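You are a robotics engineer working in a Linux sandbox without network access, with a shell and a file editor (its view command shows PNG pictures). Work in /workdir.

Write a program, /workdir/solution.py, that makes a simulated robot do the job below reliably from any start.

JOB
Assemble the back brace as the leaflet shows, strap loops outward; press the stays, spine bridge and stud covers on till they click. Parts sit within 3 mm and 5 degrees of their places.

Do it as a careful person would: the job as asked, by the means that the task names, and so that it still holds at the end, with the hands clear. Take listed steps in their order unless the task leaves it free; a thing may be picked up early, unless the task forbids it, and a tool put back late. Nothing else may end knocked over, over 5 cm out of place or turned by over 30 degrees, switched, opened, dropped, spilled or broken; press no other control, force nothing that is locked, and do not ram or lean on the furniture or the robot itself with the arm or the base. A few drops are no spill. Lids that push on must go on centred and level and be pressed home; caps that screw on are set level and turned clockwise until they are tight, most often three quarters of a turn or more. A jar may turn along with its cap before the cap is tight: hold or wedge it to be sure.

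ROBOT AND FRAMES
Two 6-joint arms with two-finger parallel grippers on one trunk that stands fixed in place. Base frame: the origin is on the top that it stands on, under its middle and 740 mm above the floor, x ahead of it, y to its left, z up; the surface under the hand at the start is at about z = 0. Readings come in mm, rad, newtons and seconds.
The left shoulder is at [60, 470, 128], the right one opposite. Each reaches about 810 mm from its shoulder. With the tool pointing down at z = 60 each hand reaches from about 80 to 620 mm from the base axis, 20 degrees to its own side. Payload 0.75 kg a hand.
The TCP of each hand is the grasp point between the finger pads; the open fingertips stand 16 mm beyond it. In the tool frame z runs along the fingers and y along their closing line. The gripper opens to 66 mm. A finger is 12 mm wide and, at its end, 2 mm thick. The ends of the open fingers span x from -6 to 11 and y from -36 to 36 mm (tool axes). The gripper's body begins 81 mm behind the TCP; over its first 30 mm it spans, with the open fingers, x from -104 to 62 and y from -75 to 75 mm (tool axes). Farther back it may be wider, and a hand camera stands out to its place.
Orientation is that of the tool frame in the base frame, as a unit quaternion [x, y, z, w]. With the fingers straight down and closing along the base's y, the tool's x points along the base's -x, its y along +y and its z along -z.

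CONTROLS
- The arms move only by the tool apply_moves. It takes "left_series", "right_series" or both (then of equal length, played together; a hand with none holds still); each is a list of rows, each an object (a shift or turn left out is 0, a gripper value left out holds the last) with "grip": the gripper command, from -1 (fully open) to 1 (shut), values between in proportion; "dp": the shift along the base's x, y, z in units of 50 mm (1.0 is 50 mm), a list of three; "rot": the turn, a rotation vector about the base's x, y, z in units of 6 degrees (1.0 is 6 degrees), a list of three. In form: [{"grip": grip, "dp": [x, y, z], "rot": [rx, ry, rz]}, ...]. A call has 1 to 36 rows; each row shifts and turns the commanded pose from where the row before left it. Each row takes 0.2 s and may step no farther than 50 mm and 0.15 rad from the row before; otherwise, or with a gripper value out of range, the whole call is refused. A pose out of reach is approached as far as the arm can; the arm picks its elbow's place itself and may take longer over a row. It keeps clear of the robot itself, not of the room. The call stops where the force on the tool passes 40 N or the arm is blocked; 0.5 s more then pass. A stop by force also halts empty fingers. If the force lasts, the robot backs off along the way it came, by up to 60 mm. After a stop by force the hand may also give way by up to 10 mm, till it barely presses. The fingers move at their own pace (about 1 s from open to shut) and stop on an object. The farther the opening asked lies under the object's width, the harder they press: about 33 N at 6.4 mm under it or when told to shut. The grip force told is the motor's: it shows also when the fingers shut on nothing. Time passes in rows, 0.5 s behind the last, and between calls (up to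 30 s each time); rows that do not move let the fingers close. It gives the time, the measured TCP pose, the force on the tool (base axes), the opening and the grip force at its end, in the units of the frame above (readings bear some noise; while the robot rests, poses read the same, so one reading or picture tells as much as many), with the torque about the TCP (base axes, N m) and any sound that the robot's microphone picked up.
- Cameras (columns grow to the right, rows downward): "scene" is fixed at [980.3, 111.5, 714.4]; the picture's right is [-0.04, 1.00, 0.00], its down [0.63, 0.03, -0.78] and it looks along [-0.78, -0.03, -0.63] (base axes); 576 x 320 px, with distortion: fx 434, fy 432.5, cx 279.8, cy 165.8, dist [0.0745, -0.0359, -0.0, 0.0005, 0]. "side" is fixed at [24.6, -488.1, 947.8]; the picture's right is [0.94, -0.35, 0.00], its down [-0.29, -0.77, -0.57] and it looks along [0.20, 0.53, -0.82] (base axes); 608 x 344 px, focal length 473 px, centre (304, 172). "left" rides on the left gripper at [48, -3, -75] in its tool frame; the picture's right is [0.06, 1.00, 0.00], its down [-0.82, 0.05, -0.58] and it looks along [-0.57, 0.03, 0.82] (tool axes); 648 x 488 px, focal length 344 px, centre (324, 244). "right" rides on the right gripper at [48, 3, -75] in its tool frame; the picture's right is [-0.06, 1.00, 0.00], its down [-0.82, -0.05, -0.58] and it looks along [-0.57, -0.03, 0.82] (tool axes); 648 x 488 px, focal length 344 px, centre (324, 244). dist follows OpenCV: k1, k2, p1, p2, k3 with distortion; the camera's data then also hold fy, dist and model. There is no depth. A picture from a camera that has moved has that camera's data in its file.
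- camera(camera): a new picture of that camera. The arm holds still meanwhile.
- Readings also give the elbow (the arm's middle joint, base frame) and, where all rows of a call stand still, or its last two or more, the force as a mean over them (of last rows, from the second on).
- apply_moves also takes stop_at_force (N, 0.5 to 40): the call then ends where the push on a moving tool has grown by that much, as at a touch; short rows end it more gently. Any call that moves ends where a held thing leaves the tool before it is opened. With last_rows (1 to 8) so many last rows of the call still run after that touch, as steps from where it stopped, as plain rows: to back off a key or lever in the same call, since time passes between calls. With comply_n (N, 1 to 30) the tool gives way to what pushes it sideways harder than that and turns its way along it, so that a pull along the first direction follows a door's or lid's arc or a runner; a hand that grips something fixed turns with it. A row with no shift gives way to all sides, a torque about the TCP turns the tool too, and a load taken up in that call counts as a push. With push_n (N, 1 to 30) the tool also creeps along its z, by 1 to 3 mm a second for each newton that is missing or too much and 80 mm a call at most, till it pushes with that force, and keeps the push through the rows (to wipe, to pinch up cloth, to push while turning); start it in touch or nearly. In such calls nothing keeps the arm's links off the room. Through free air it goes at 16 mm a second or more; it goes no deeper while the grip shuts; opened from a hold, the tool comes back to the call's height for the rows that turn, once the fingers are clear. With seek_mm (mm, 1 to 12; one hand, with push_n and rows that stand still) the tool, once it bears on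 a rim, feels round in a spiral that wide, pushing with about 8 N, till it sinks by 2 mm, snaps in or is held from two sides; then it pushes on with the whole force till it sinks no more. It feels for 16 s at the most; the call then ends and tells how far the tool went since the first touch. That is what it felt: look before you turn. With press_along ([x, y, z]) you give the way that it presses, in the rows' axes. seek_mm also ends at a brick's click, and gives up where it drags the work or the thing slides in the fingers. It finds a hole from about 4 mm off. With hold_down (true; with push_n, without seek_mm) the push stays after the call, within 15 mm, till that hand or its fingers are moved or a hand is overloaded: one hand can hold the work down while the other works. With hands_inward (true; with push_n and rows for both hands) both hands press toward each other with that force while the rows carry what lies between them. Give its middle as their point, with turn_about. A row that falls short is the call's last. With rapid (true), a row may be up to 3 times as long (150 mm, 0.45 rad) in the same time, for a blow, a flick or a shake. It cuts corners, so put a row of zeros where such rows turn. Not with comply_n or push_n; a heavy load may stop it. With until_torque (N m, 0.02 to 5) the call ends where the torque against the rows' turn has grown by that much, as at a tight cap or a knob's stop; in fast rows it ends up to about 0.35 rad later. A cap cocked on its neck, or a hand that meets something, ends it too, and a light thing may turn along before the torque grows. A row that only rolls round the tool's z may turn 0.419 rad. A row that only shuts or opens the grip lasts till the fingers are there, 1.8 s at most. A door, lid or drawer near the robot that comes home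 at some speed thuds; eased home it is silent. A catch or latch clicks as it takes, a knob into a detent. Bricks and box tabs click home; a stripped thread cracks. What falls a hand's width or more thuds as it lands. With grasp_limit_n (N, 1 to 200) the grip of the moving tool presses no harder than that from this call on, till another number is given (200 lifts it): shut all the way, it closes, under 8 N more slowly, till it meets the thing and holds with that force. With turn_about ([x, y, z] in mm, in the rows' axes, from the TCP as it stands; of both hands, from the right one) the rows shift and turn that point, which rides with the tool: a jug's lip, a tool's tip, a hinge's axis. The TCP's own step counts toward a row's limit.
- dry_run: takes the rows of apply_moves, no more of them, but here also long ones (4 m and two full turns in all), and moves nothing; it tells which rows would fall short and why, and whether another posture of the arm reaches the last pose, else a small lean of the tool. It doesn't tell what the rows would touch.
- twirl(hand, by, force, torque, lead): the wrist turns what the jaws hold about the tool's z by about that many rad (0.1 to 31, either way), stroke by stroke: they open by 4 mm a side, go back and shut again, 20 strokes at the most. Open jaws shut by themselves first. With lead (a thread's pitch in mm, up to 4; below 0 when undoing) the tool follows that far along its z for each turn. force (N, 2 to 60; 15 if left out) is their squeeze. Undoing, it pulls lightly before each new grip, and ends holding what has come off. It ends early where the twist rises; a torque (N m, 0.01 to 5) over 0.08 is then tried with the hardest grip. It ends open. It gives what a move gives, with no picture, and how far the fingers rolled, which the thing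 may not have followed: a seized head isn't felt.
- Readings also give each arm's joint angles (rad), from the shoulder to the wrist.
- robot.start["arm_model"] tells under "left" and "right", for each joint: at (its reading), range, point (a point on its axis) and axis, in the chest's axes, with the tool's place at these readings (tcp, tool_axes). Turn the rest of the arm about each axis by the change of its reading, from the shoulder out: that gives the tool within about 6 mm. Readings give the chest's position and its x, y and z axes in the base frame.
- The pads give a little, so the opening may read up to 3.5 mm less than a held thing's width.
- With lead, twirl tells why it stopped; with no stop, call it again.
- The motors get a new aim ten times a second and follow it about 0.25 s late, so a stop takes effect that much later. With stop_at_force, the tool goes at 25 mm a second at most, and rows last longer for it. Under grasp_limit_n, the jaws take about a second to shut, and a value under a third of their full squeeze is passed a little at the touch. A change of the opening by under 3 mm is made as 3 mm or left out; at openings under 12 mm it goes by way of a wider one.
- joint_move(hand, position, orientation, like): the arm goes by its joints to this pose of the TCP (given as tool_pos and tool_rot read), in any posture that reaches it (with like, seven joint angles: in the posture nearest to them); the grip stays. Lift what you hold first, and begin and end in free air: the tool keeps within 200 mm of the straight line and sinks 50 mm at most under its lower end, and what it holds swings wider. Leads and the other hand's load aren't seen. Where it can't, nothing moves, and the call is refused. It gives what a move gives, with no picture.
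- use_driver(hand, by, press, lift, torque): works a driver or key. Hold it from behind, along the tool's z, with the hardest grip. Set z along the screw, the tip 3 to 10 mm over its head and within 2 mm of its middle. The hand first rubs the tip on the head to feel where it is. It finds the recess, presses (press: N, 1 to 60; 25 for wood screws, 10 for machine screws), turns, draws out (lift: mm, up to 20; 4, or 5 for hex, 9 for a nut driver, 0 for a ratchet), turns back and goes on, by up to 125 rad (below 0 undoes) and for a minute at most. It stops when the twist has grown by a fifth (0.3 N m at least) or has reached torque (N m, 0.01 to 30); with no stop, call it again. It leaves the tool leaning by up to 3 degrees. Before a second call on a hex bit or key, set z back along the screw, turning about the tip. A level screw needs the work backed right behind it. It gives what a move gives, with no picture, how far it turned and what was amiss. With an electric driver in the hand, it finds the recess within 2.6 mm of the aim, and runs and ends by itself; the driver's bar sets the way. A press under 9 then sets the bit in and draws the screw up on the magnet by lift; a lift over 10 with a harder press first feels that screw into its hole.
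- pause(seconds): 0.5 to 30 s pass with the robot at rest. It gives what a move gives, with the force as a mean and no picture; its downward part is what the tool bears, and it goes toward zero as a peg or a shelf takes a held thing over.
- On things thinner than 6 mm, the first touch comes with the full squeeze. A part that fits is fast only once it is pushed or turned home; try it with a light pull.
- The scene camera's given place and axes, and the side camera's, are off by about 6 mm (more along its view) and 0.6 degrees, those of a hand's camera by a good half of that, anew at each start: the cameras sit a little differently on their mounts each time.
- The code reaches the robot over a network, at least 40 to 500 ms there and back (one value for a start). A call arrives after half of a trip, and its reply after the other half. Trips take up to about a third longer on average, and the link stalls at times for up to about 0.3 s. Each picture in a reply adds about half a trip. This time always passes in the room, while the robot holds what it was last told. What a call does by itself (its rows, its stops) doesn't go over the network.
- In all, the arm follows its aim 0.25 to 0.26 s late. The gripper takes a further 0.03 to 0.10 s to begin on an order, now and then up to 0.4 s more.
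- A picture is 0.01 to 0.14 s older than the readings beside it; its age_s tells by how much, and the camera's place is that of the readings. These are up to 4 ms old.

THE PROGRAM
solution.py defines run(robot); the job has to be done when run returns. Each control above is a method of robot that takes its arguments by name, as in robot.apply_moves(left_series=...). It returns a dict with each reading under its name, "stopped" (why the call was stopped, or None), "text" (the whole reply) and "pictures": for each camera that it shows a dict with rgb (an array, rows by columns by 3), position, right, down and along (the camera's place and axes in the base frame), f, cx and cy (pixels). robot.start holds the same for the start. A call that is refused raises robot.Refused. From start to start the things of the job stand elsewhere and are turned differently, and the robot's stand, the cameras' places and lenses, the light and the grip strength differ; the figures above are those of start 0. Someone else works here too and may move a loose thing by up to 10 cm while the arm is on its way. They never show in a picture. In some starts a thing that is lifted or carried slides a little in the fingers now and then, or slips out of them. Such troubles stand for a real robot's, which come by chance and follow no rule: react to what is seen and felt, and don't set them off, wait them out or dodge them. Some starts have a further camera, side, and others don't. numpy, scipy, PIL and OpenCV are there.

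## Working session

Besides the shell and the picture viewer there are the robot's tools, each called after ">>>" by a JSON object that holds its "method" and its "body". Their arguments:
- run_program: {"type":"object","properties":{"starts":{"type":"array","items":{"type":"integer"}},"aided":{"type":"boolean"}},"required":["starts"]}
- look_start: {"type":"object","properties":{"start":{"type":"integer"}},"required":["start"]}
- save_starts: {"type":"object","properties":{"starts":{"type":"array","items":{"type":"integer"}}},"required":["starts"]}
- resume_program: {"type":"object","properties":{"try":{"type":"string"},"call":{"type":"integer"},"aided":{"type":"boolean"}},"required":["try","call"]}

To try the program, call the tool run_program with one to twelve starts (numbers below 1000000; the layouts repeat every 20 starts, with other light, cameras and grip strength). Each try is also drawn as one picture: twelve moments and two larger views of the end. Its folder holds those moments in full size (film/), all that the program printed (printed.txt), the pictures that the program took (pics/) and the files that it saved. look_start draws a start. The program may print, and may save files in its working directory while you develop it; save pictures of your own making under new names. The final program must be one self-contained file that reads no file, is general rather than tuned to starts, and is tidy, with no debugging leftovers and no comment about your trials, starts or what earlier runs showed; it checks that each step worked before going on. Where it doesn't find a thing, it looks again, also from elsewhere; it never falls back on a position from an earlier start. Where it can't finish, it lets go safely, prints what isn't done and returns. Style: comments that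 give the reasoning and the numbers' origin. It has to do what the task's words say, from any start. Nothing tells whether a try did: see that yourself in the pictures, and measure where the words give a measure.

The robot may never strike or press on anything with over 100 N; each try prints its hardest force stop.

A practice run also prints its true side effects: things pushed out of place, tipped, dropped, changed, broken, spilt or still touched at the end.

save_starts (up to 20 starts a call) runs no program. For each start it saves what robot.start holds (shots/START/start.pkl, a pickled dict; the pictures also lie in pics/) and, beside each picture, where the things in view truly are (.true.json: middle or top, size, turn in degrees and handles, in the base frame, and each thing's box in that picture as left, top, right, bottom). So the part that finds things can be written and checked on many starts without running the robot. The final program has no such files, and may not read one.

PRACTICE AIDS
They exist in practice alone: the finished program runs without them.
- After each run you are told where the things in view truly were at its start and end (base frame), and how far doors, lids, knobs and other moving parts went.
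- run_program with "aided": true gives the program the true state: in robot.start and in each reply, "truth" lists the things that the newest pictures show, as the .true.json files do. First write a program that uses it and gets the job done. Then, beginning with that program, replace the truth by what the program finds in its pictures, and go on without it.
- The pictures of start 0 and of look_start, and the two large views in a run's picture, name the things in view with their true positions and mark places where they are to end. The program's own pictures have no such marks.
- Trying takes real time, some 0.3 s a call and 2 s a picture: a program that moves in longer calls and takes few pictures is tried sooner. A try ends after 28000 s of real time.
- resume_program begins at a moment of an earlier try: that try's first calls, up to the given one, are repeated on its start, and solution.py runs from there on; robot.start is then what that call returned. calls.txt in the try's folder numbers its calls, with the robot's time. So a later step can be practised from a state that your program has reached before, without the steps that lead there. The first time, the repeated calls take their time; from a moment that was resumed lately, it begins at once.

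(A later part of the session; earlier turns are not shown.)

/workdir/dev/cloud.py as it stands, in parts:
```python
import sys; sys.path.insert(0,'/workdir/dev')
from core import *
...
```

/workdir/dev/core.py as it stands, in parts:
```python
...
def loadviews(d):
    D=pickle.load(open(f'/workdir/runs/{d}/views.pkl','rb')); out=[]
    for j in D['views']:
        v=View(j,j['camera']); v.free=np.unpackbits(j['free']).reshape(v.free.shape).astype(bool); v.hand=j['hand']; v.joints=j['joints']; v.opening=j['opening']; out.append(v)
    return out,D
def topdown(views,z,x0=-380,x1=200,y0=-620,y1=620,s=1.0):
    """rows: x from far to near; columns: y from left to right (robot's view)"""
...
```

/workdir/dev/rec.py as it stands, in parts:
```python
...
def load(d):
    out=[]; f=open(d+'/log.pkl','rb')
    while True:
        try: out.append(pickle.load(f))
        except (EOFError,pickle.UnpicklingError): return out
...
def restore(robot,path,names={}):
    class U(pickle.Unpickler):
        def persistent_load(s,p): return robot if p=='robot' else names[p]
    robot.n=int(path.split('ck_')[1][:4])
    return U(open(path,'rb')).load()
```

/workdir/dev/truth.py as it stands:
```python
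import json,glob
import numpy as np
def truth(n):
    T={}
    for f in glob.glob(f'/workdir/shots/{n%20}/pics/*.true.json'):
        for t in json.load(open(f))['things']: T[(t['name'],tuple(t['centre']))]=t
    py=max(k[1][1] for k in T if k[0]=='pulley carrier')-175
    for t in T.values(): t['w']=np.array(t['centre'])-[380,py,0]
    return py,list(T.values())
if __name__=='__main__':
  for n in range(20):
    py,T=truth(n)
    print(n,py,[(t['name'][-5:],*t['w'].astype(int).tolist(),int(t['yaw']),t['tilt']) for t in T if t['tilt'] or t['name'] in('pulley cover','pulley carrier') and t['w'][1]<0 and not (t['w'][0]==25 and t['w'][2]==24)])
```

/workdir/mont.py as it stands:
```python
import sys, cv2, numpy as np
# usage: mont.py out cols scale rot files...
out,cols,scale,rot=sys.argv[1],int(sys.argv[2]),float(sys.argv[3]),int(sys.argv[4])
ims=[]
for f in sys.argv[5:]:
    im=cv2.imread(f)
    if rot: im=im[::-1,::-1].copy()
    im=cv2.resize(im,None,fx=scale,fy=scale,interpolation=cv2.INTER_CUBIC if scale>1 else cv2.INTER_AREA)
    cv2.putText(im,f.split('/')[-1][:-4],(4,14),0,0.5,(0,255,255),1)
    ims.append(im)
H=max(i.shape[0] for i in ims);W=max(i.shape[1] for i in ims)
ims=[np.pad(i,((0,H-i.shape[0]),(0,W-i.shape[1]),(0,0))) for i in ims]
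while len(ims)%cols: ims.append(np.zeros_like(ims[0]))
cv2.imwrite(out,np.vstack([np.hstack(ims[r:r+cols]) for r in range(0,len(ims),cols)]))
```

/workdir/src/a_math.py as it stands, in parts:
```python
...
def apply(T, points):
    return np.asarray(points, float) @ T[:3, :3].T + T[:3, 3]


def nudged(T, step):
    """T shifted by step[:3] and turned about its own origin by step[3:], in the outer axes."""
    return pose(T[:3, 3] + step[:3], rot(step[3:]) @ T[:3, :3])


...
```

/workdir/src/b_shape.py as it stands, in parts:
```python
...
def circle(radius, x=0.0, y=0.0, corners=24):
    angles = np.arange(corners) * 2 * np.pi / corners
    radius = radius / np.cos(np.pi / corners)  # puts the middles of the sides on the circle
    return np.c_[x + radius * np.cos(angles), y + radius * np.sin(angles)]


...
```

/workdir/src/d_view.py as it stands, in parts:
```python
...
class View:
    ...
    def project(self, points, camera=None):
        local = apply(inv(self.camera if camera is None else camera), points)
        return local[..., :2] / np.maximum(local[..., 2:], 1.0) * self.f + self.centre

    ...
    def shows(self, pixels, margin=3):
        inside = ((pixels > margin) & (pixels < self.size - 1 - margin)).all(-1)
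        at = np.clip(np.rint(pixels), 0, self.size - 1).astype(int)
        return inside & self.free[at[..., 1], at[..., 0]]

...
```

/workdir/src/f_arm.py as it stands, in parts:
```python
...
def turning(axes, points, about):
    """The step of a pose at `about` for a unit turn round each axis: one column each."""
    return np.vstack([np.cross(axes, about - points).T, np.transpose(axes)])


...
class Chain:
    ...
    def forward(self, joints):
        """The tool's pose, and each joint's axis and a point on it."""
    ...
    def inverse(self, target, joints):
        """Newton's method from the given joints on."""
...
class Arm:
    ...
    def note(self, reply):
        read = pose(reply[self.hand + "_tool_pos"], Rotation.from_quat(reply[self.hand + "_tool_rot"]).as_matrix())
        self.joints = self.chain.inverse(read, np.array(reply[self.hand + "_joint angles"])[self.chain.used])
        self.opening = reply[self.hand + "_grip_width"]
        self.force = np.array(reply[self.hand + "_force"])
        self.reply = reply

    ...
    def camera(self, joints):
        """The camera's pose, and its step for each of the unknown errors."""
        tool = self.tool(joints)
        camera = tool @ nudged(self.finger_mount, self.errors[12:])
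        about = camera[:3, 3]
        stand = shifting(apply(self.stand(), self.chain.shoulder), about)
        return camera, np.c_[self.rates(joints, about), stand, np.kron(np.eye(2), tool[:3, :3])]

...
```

>>> {"method": "resume_program", "body": {"try": "015_start0", "call": 56, "aided": true}}

```text
start 0: the program ran to its end; ended at 210 s after 48 calls; force stops 0; side effects: brace plate is still touched; brace stay is still touched; picture: runs/017_start0/film.png
truly, at the start (base frame, mm): pulley carrier middle [405.0, -128.0, 24.0], turned -90.0 degrees; lace pulley middle [171.0, 56.0, 4.0], turned 90.0 degrees; lace pulley middle [262.0, -242.0, 13.0], turned -96.0 degrees; lace pulley middle [116.0, -140.0, 4.0], turned -172.0 degrees; pulley cover middle [405.0, -215.0, 24.0], turned -90.0 degrees; pulley carrier middle [405.0, 222.0, 24.0], turned -90.0 degrees; lace pulley middle [190.0, -180.0, 13.0], turned 22.0 degrees; lace pulley middle [207.0, -47.0, 13.0], turned 158.0 degrees; lace pulley middle [123.0, -76.0, 4.0], turned -83.0 degrees; pulley cover middle [287.0, -298.0, 20.0], turned -103.0 degrees; short stay middle [405.0, 376.0, 21.0], turned -90.0 degrees; long stay middle [405.0, 420.0, 21.0], turned -90.0 degrees; long stay middle [405.0, 332.0, 21.0], turned -90.0 degrees; short stay middle [405.0, 288.0, 21.0], turned -90.0 degrees; stud cover middle [153.0, 215.0, 6.0], turned 79.0 degrees; stud cover middle [291.0, 339.0, 15.0], turned -84.0 degrees
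truly, at the end (base frame, mm): pulley carrier middle [405.0, -128.0, 24.0], turned -90.0 degrees; lace pulley middle [171.0, 56.0, 4.0], turned 90.0 degrees; lace pulley middle [262.0, -242.0, 13.0], turned -96.0 degrees; lace pulley middle [116.0, -140.0, 4.0], turned -172.0 degrees; pulley cover middle [405.0, -215.0, 24.0], turned -90.0 degrees; pulley carrier middle [405.0, 222.0, 24.0], turned -90.0 degrees; lace pulley middle [190.0, -180.0, 13.0], turned 22.0 degrees; lace pulley middle [207.0, -47.0, 13.0], turned 158.0 degrees; lace pulley middle [123.0, -76.0, 4.0], turned -83.0 degrees; pulley cover middle [287.0, -298.0, 20.0], turned -103.0 degrees; short stay middle [405.0, 376.0, 21.0], turned -90.0 degrees; long stay middle [405.0, 420.0, 21.0], turned -90.0 degrees; long stay middle [381.0, 70.0, 17.0], turned -90.0 degrees; short stay middle [405.0, 288.0, 21.0], turned -90.0 degrees; stud cover middle [153.0, 215.0, 6.0], turned 79.0 degrees; stud cover middle [291.0, 339.0, 15.0], turned -84.0 degrees
stay 181 1.0 [ 25.42 277.14  15.9    0.05   0.03  -0.08]
[-0.17 -0.86  0.09]
down [  5.59 278.03  17.31] F [-0.4  0.5  1.9] w 25.9 0.0  []
shut [  5.39 277.84  17.01] F [-1.8  0.6  3.1] w 12.8 32.8  []
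up [  5.61 277.18  85.67] F [ 0.5 -0.3 -4.2] w 12.8 32.9  []
held 160 0.71875 [ 0.73  0.46  0.16 -0.21  0.05 -0.44]
178 0.9943820224719101 [ 0.01 -0.09 -0.    0.    0.    0.  ]
[ 0.09 -0.26  0.17]
above [-20.12  16.93  19.43] F [ 0.1 -0.3  0.1] w 12.8 32.9  []
sink [-20.14  17.31  18.36] F [-0.8 -0.5  2.7] w 12.8 33.3  []
sink [-19.7   16.19  16.78] F [-0.6  0.1  3.3] w 12.8 32.7  []
sink [-20.08  16.39  14.67] F [-0.4 -0.1  1.3] w 12.8 33.2  []
sink [-19.98  16.39  14.47] F [ 0.1 -1.3  4.8] w 12.8 33.1  []
sink [-19.74  16.32  14.34] F [-2.2  1.7  4.8] w 12.8 32.9  []
sink [-19.62  15.88  14.26] F [ 0.3 -1.9  9.1] w 12.8 32.8  []
sink [-19.37  15.67  14.14] F [ 1.  -1.3 10.3] w 12.8 33.1  []
sink [-19.29  15.58  13.99] F [ 0.6 -2.2 11.1] w 12.8 32.9  []
sink [-19.17  15.44  14.1 ] F [ 0.1  0.7 13.6] w 12.8 32.7  []
sink [-19.12  15.33  13.99] F [-1.2  0.5 16.4] w 12.8 33.2  []
sink [-19.    15.17  13.96] F [-0.7  1.  19.6] w 12.8 33.2  []
sink [-19.    15.07  13.96] F [-3.3  2.8 21.6] w 12.8 32.9  []
sink [-18.77  14.81  13.74] F [-2.4  3.7 24.3] w 12.8 32.9  []
sink [-18.77  14.81  13.44] F [-6.3  8.4 26.1] w 12.9 33.1  [('heard', 'snap')]
sink [-18.87  14.82  13.24] F [-5.6  7.8 32.4] w 12.8 32.6  []
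sink [-18.87  14.71  13.14] F [-5.9  7.9 36.2] w 12.9 32.2  []
t: 209.8
left_tool_pos: [365.2, 66.5, 28.0]
left_tool_rot: [0.028, 0.999, 0.006, 0.035]
left_force: [-5.9, 7.9, 36.2]
left_ft_torque: [0.66, 0.7, -0.07]
left_grip_width: 12.9
left_grip_force: 32.2
left_joint angles: [0.948, 0.611, 0.0, 1.344, -0.068, 1.154, 0.916]
left_elbow: [188.8, 291.0, 340.0]
right_tool_pos: [212.1, -386.3, 264.0]
right_tool_rot: [-0.164, 0.985, -0.048, 0.015]
right_force: [0.2, -0.2, 0.5]
right_ft_torque: [0.01, -0.03, 0.04]
right_grip_width: 66.0
right_grip_force: 0.0
right_joint angles: [0.62, -0.599, 0.0, 1.991, -0.101, 1.765, 0.269]
right_elbow: [-36.9, -539.2, 409.1]
left joints allow a turn about the tool's z of: [3.84, -2.094]
chest position: [0.2, 0.1, 128.0]
chest axes: [[1.0, 0.0, 0.0004], [0.0, 1.0, 0.0001], [-0.0004, -0.0001, 1.0]]
```

```bash
cd /workdir && sed -i 's/)-175$/)-167/' dev/truth.py
ls runs/017_start0/pics/*.png | tr '\n' ' '; python mont.py /tmp/m.png 3 0.8 0 $(ls runs/017_start0/pics/*.png | grep -v /000_ | head -9)
```

```text
runs/017_start0/pics/079_right.png runs/017_start0/pics/082_right.png runs/017_start0/pics/084_right.png runs/017_start0/pics/089_left.png runs/017_start0/pics/097_left.png runs/017_start0/pics/099_left.png runs/017_start0/pics/103_left.png runs/017_start0/pics/111_left.png runs/017_start0/pics/121_left.png runs/017_start0/pics/131_left.png 
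```

View /tmp/m.png

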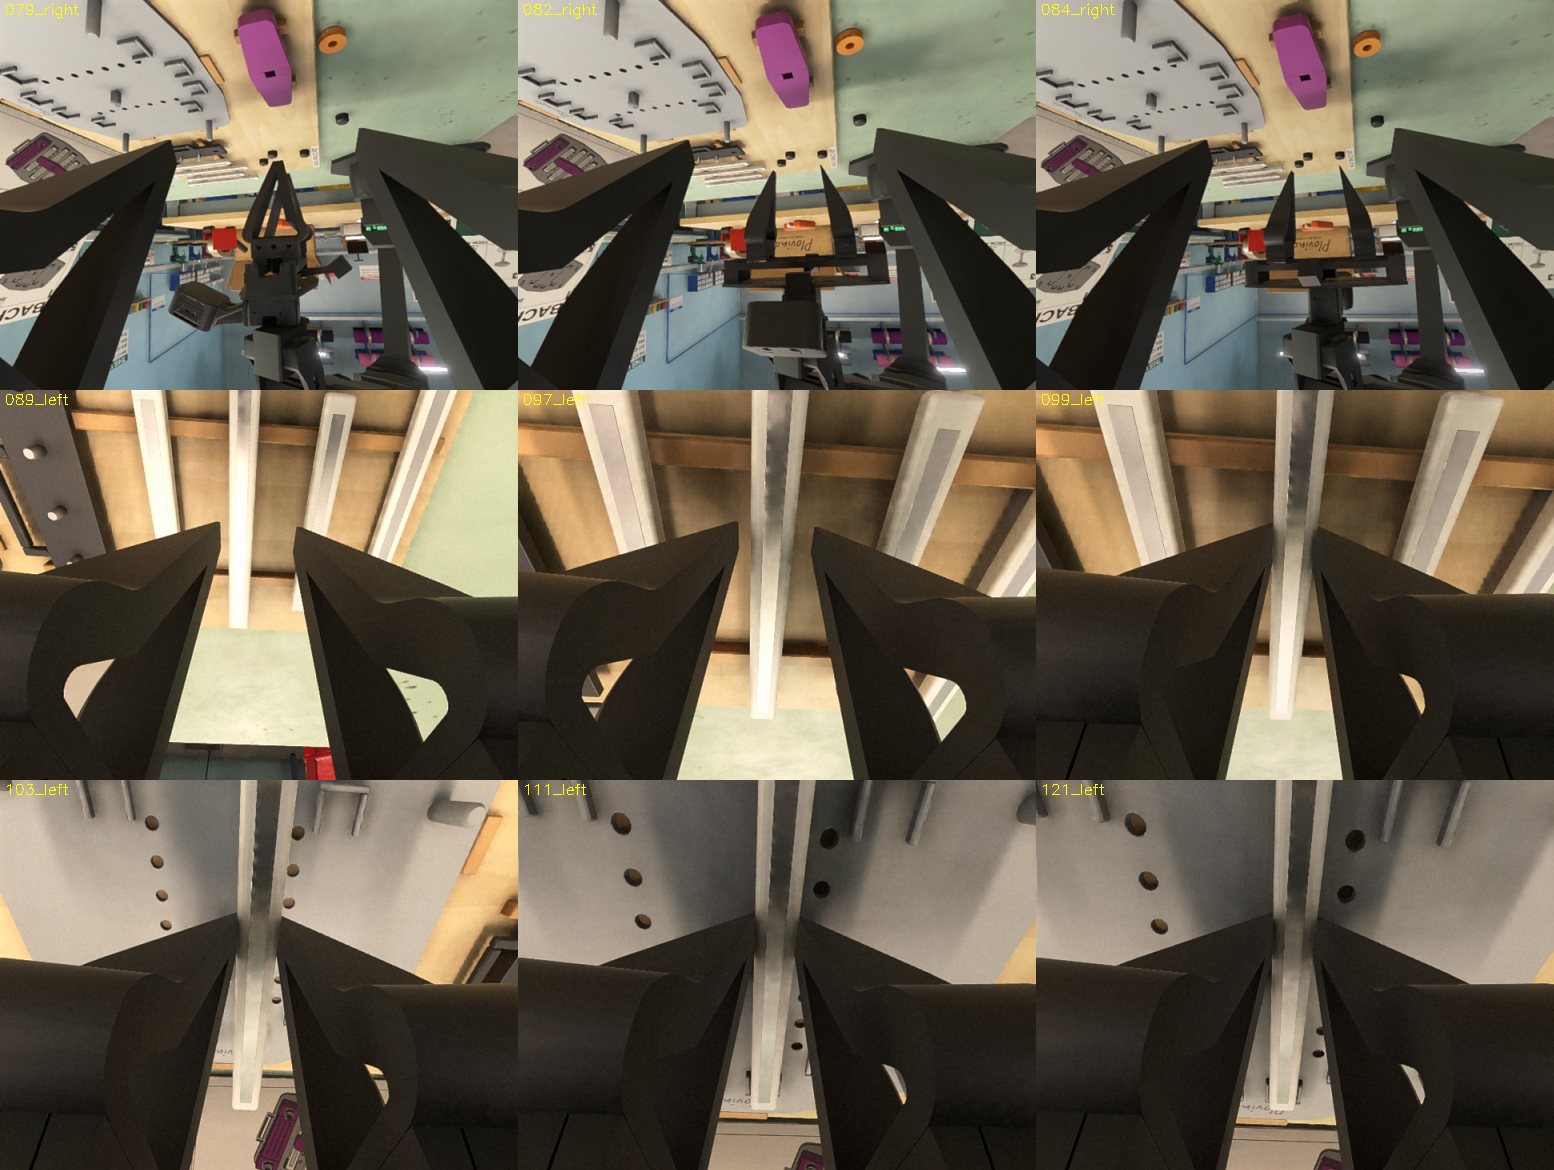

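```bash
cd /workdir && python - <<'E'
import sys; sys.path.insert(0,'/workdir/dev')
from exp import *
vs,D=loadviews('017_start0')
ims=[]
for k,(ax,off) in ((0,(0,-30)),(2,(1,4))):
    v=vs[k]; T=D['views'][k]['other']; s=3
    us=np.arange(-130,110,1/s) if ax==0 else np.arange(-90,90,1/s); zs=np.arange(-170,30,1/s)
    Zs,U=np.meshgrid(zs,us,indexing='ij')
    P=np.stack([U,np.full_like(U,off),Zs],-1) if ax==0 else np.stack([np.full_like(U,off),U,Zs],-1)
    print(apply(inv(T),v.camera[:3,3]),D['views'][k]['w'])
    im=cv2.remap(v.rgb[:,:,::-1].copy(),v.project(apply(T,P)).astype(np.float32),None,cv2.INTER_CUBIC)
    im=(255*(im/255)**0.6).astype(np.uint8)
    for u in range(-120,120,20):
        c=int((u-us[0])*s); cv2.line(im,(c,0),(c,999),(0,255,255) if u else (0,0,255),1); cv2.putText(im,str(u),(c+2,12),0,.4,(0,0,255))
    for z in range(-160,30,20):
        c=int((z-zs[0])*s); cv2.line(im,(0,c),(999,c),(0,255,255) if z else (0,0,255),1); cv2.putText(im,str(z),(2,c-2),0,.4,(0,0,255))
    ims.append(im)
cv2.imwrite('/tmp/m.png',np.hstack(ims))
E
```

```text
[  39.79 -270.23  -61.47] 48.0
[275.24  37.46 -63.61] 48.0
```

View /tmp/m.png

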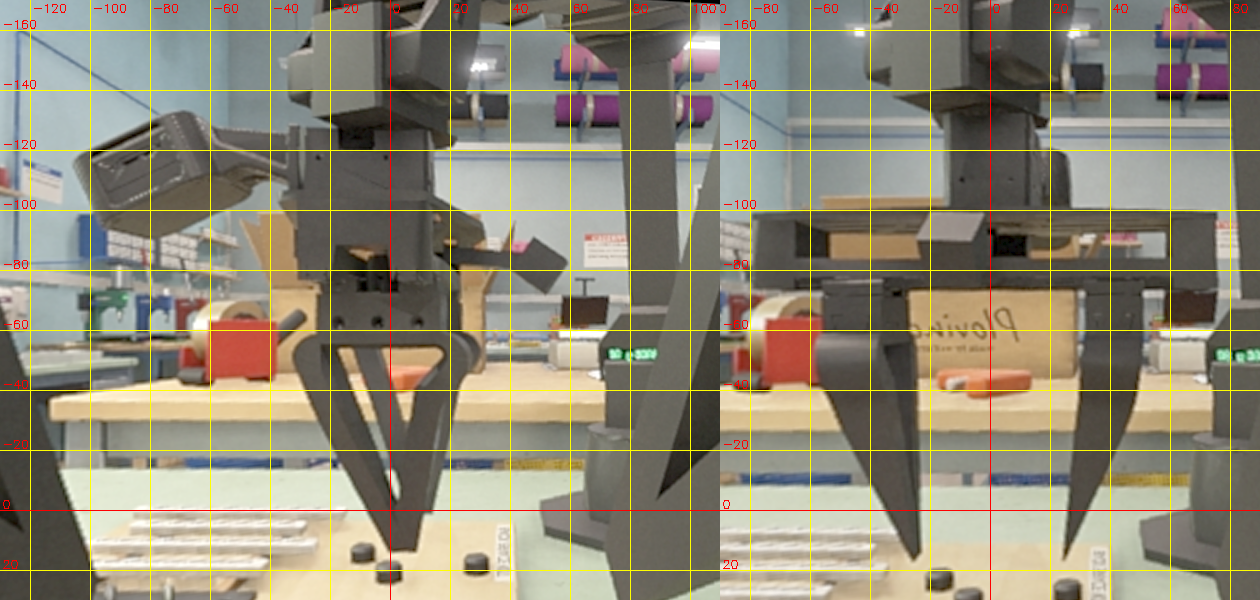

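```bash
cd /workdir && cat >> dev/core.py <<'E'
def grid(im,x0,x1,y0,y1,s,step=20):
    for x in range(int(np.ceil(x0/step)*step),int(x1),step):
        r=int(round((x1-x)/s)); im[r,::4]=(255,0,0); cv2.putText(im,str(x),(1,r-2),0,.35,(200,0,0))
    for y in range(int(np.ceil(y0/step)*step)+step,int(y1),step):
        c=int(round((y1-y)/s)); im[::4,c]=(255,0,0); cv2.putText(im,str(y),(c+1,10),0,.35,(200,0,0))
    return im
E
python - <<'E'
import sys; sys.path.insert(0,'/workdir/dev')
from core import *
vs,D=loadviews('015_start13')
a=(-210,135,-410,10); 
i1=grid(topdown(vs[20:24],17,*a,s=.55),*a,.55)
a=(-210,135,-10,410); 
i2=grid(topdown(vs[8:12],17,*a,s=.55),*a,.55)
cv2.imwrite('/tmp/m.png',np.hstack([i2,i1]))
# board outline by edge fit
for d in('015_start0','015_start6','015_start12','015_start13'):
    vs,D=loadviews(d); 
    im=topdown(vs[8:12]+vs[20:24],9,-250,200,-450,450,s=.5).astype(float); f=np.log(im[...,2]+8)-np.log(im[...,1]+8)
    def e(p,o): 
        g=np.abs(np.diff(cv2.GaussianBlur(p[None],(0,0),1)[0])); return o-(g.argmax()+.5)*.5
    r=lambda x:int((200-x)*2); c=lambda y:int((450-y)*2)
    print([e(np.median(f[r(-180):r(-210),c(y+20):c(y-20)],1),-180) for y in(200,0,-330)],[e(np.median(f[r(130):r(112),c(y+10):c(y-10)],1),130) for y in(130,-130)],[e(np.median(f[r(x+20):r(x-20),c(400):c(375)],0),400) for x in(-140,)],[e(np.median(f[r(x+10):r(x-10),c(-375):c(-396)],0),-375) for x in(-170,)])
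E
```

```text
[np.float64(-194.75), np.float64(-197.75), np.float64(-195.25)] [np.float64(123.75), np.float64(119.25)] [np.float64(392.25)] [np.float64(-391.25)]
[np.float64(-194.75), np.float64(-194.75), np.float64(-194.25)] [np.float64(123.75), np.float64(124.75)] [np.float64(392.25)] [np.float64(-391.75)]
[np.float64(-194.75), np.float64(-194.75), np.float64(-194.75)] [np.float64(124.75), np.float64(124.25)] [np.float64(391.75)] [np.float64(-389.75)]
[np.float64(-195.25), np.float64(-194.75), np.float64(-194.75)] [np.float64(125.25), np.float64(124.25)] [np.float64(391.75)] [np.float64(-391.75)]
```

View /tmp/m.png

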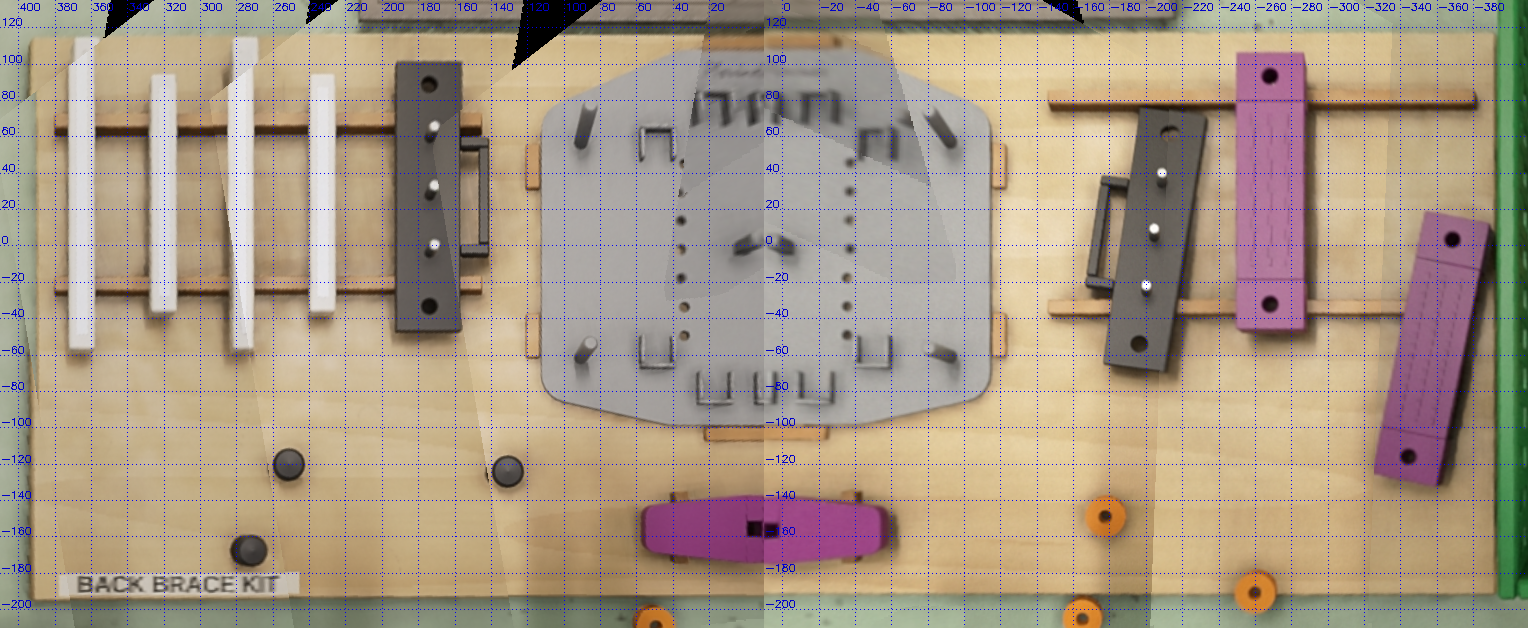

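```bash
cd /workdir && python - <<'E'
import sys; sys.path.insert(0,'/workdir/dev')
from exp import *
from rec import load
class R0: n=0
import glob
f=glob.glob('/workdir/runs/017_start0/ck*stay*')[0]; L,R,T=restore(R0,f)
log=load('runs/017_start0'); k0=int(f.split('ck_')[1][:4])-56
np.set_printoptions(precision=1)
for name,kw,r in log[k0+1:]:
    if name!='apply_moves': continue
    for row in kw['left_series']:
        L.aim=nudged(L.aim,np.r_[np.array(row.get('dp',[0,0,0]))*50,np.array(row.get('rot',[0,0,0]))*6*DEG])
    L.note(r); c=L.chain.inverse(L.aim,L.joints); Tt,ax,pt=L.chain.forward(L.joints); J=turning(ax,pt,Tt[:3,3])
    tau=J.T@np.r_[L.force/1000,r['left_ft_torque']]
    d=(L.joints-c-L.sag(L.joints))
    if L.force[2]>9: print(d*1000,np.round(tau,2).tolist(),tau/d)
import truth
for n in range(20):
    py,T=truth.truth(n); print(min((int(np.hypot(*t['centre'][:2])),t['name'][-5:]) for t in T),min((int(np.hypot(t['centre'][0]-60,abs(t['centre'][1])-470)),t['name'][-5:]) for t in T),end=' ')
E
```

```text
[ -0.2 -13.7 -14.4   1.3   9.4  -0.6] [0.45, -4.66, -2.99, -0.03, -0.26, 0.0] [-2524.6   341.4   207.5   -21.    -27.     -5.4]
[  0.1 -15.  -17.2  -0.5  10.9   0.4] [0.06, -5.23, -3.27, -0.17, -0.22, -0.08] [1084.1  348.   190.1  330.2  -20.1 -198.3]
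[  0.9 -17.3 -18.3  -2.3  10.3   2. ] [0.44, -5.69, -3.66, -0.03, -0.33, -0.02] [489.9 328.7 199.9  11.5 -32.1  -9.3]
[ -0.5 -22.  -21.1   1.3  16.1  -0.9] [-0.19, -6.5, -3.36, -0.12, 0.38, -0.08] [368.2 295.8 159.1 -93.7  23.8  83.5]
[  0.3 -27.3 -21.8  -0.5  19.4   0.7] [0.38, -7.83, -3.95, 0.07, 0.5, -0.07] [1432.3  286.8  181.1 -122.5   25.9 -105.7]
[ -0.1 -35.7 -17.3   0.2  16.1   0.3] [0.06, -9.42, -4.82, -0.11, 0.51, -0.1] [-874.7  263.8  277.7 -602.9   31.7 -306. ]
[  0.1 -39.4 -21.5   0.   23.9   0.1] [0.57, -10.05, -4.38, 0.11, 1.17, -0.11] [ 4863.7   255.4   203.5 32579.4    48.7 -1111.1]
[ -0.1 -47.  -17.7   0.2  20.5   0.3] [-0.14, -11.43, -5.13, -0.14, 1.15, -0.04] [1254.4  243.1  290.2 -790.9   55.8 -141.2]
[ -0.  -50.6 -21.   -0.   27.4   0.1] [0.03, -11.7, -3.72, -0.13, 2.37, -0.07] [-5612988.8      231.5      177.1     5714.3       86.6    -1304.2]
[  0.1 -54.5 -24.    0.   34.3  -1.8] [-0.02, -14.7, -5.51, -0.18, 2.43, -0.14] [  -130.1    269.8    229.5 -19017.7     70.8     76. ]
[  0.1 -58.  -28.1  -0.   42.    2.1] [0.04, -16.38, -6.29, -0.19, 2.68, -0.12] [ 320.2  282.3  223.9 4879.1   63.7  -56.9]
(144, 'ulley') (265, 'cover') (139, 'ulley') (186, 'ulley') (136, 'ulley') (226, 'cover') (132, 'ulley') (134, 'cover') (154, 'ulley') (165, 'ulley') (76, 'ulley') (206, 'cover') (193, 'ulley') (197, 'ulley') (105, 'ulley') (209, 'ulley') (148, 'ulley') (215, 'cover') (113, 'ulley') (234, 'cover') (150, 'ulley') (151, 'cover') (206, 'ulley') (207, 'ulley') (130, 'ulley') (221, 'cover') (145, 'ulley') (209, 'cover') (89, 'ulley') (220, 'cover') (138, 'ulley') (241, 'ulley') (144, 'ulley') (189, 'ulley') (74, 'ulley') (278, 'ulley') (138, 'ulley') (205, 'ulley') (158, 'ulley') (216, 'cover') 
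```

```bash
cd /workdir && python - <<'E'
import sys; sys.path.insert(0,'/workdir/dev')
from exp import *
vs,D=loadviews('015_start0')
out=[]
for tgt,ks,rings in (((0,0),None,[(40,0),(40,45),(25,60),(20,100),(20,250)]),((60,-470),None,[(105,0),(105,20),(70,70),(60,128)])):
    B=D['stands'][1]; P=apply(B,[*tgt,30])
    sc=[(np.min(np.r_[v.project(P),v.size-v.project(P)]),i) for i,v in enumerate(vs) if v.shows(v.project(P)) and (P-v.camera[:3,3])@v.camera[:3,2]>50]
    sc.sort(reverse=True)
    for _,i in sc[:2]:
        v=vs[i]; im=v.rgb[:,:,::-1].copy(); im=cv2.resize(im,None,fx=2,fy=2)
        for r,z in rings: cv2.polylines(im,[(v.project(apply(B,np.c_[circle(r,*tgt),np.full(24,z)]))*2).astype(np.int32)],True,(0,0,255))
        c=(v.project(P)*2).astype(int); im=cv2.copyMakeBorder(im,190,190,190,190,0); out.append(im[c[1]:c[1]+380,c[0]:c[0]+380])
cv2.imwrite('/tmp/m.png',np.hstack(out))
E
```

```text
(no output)
```

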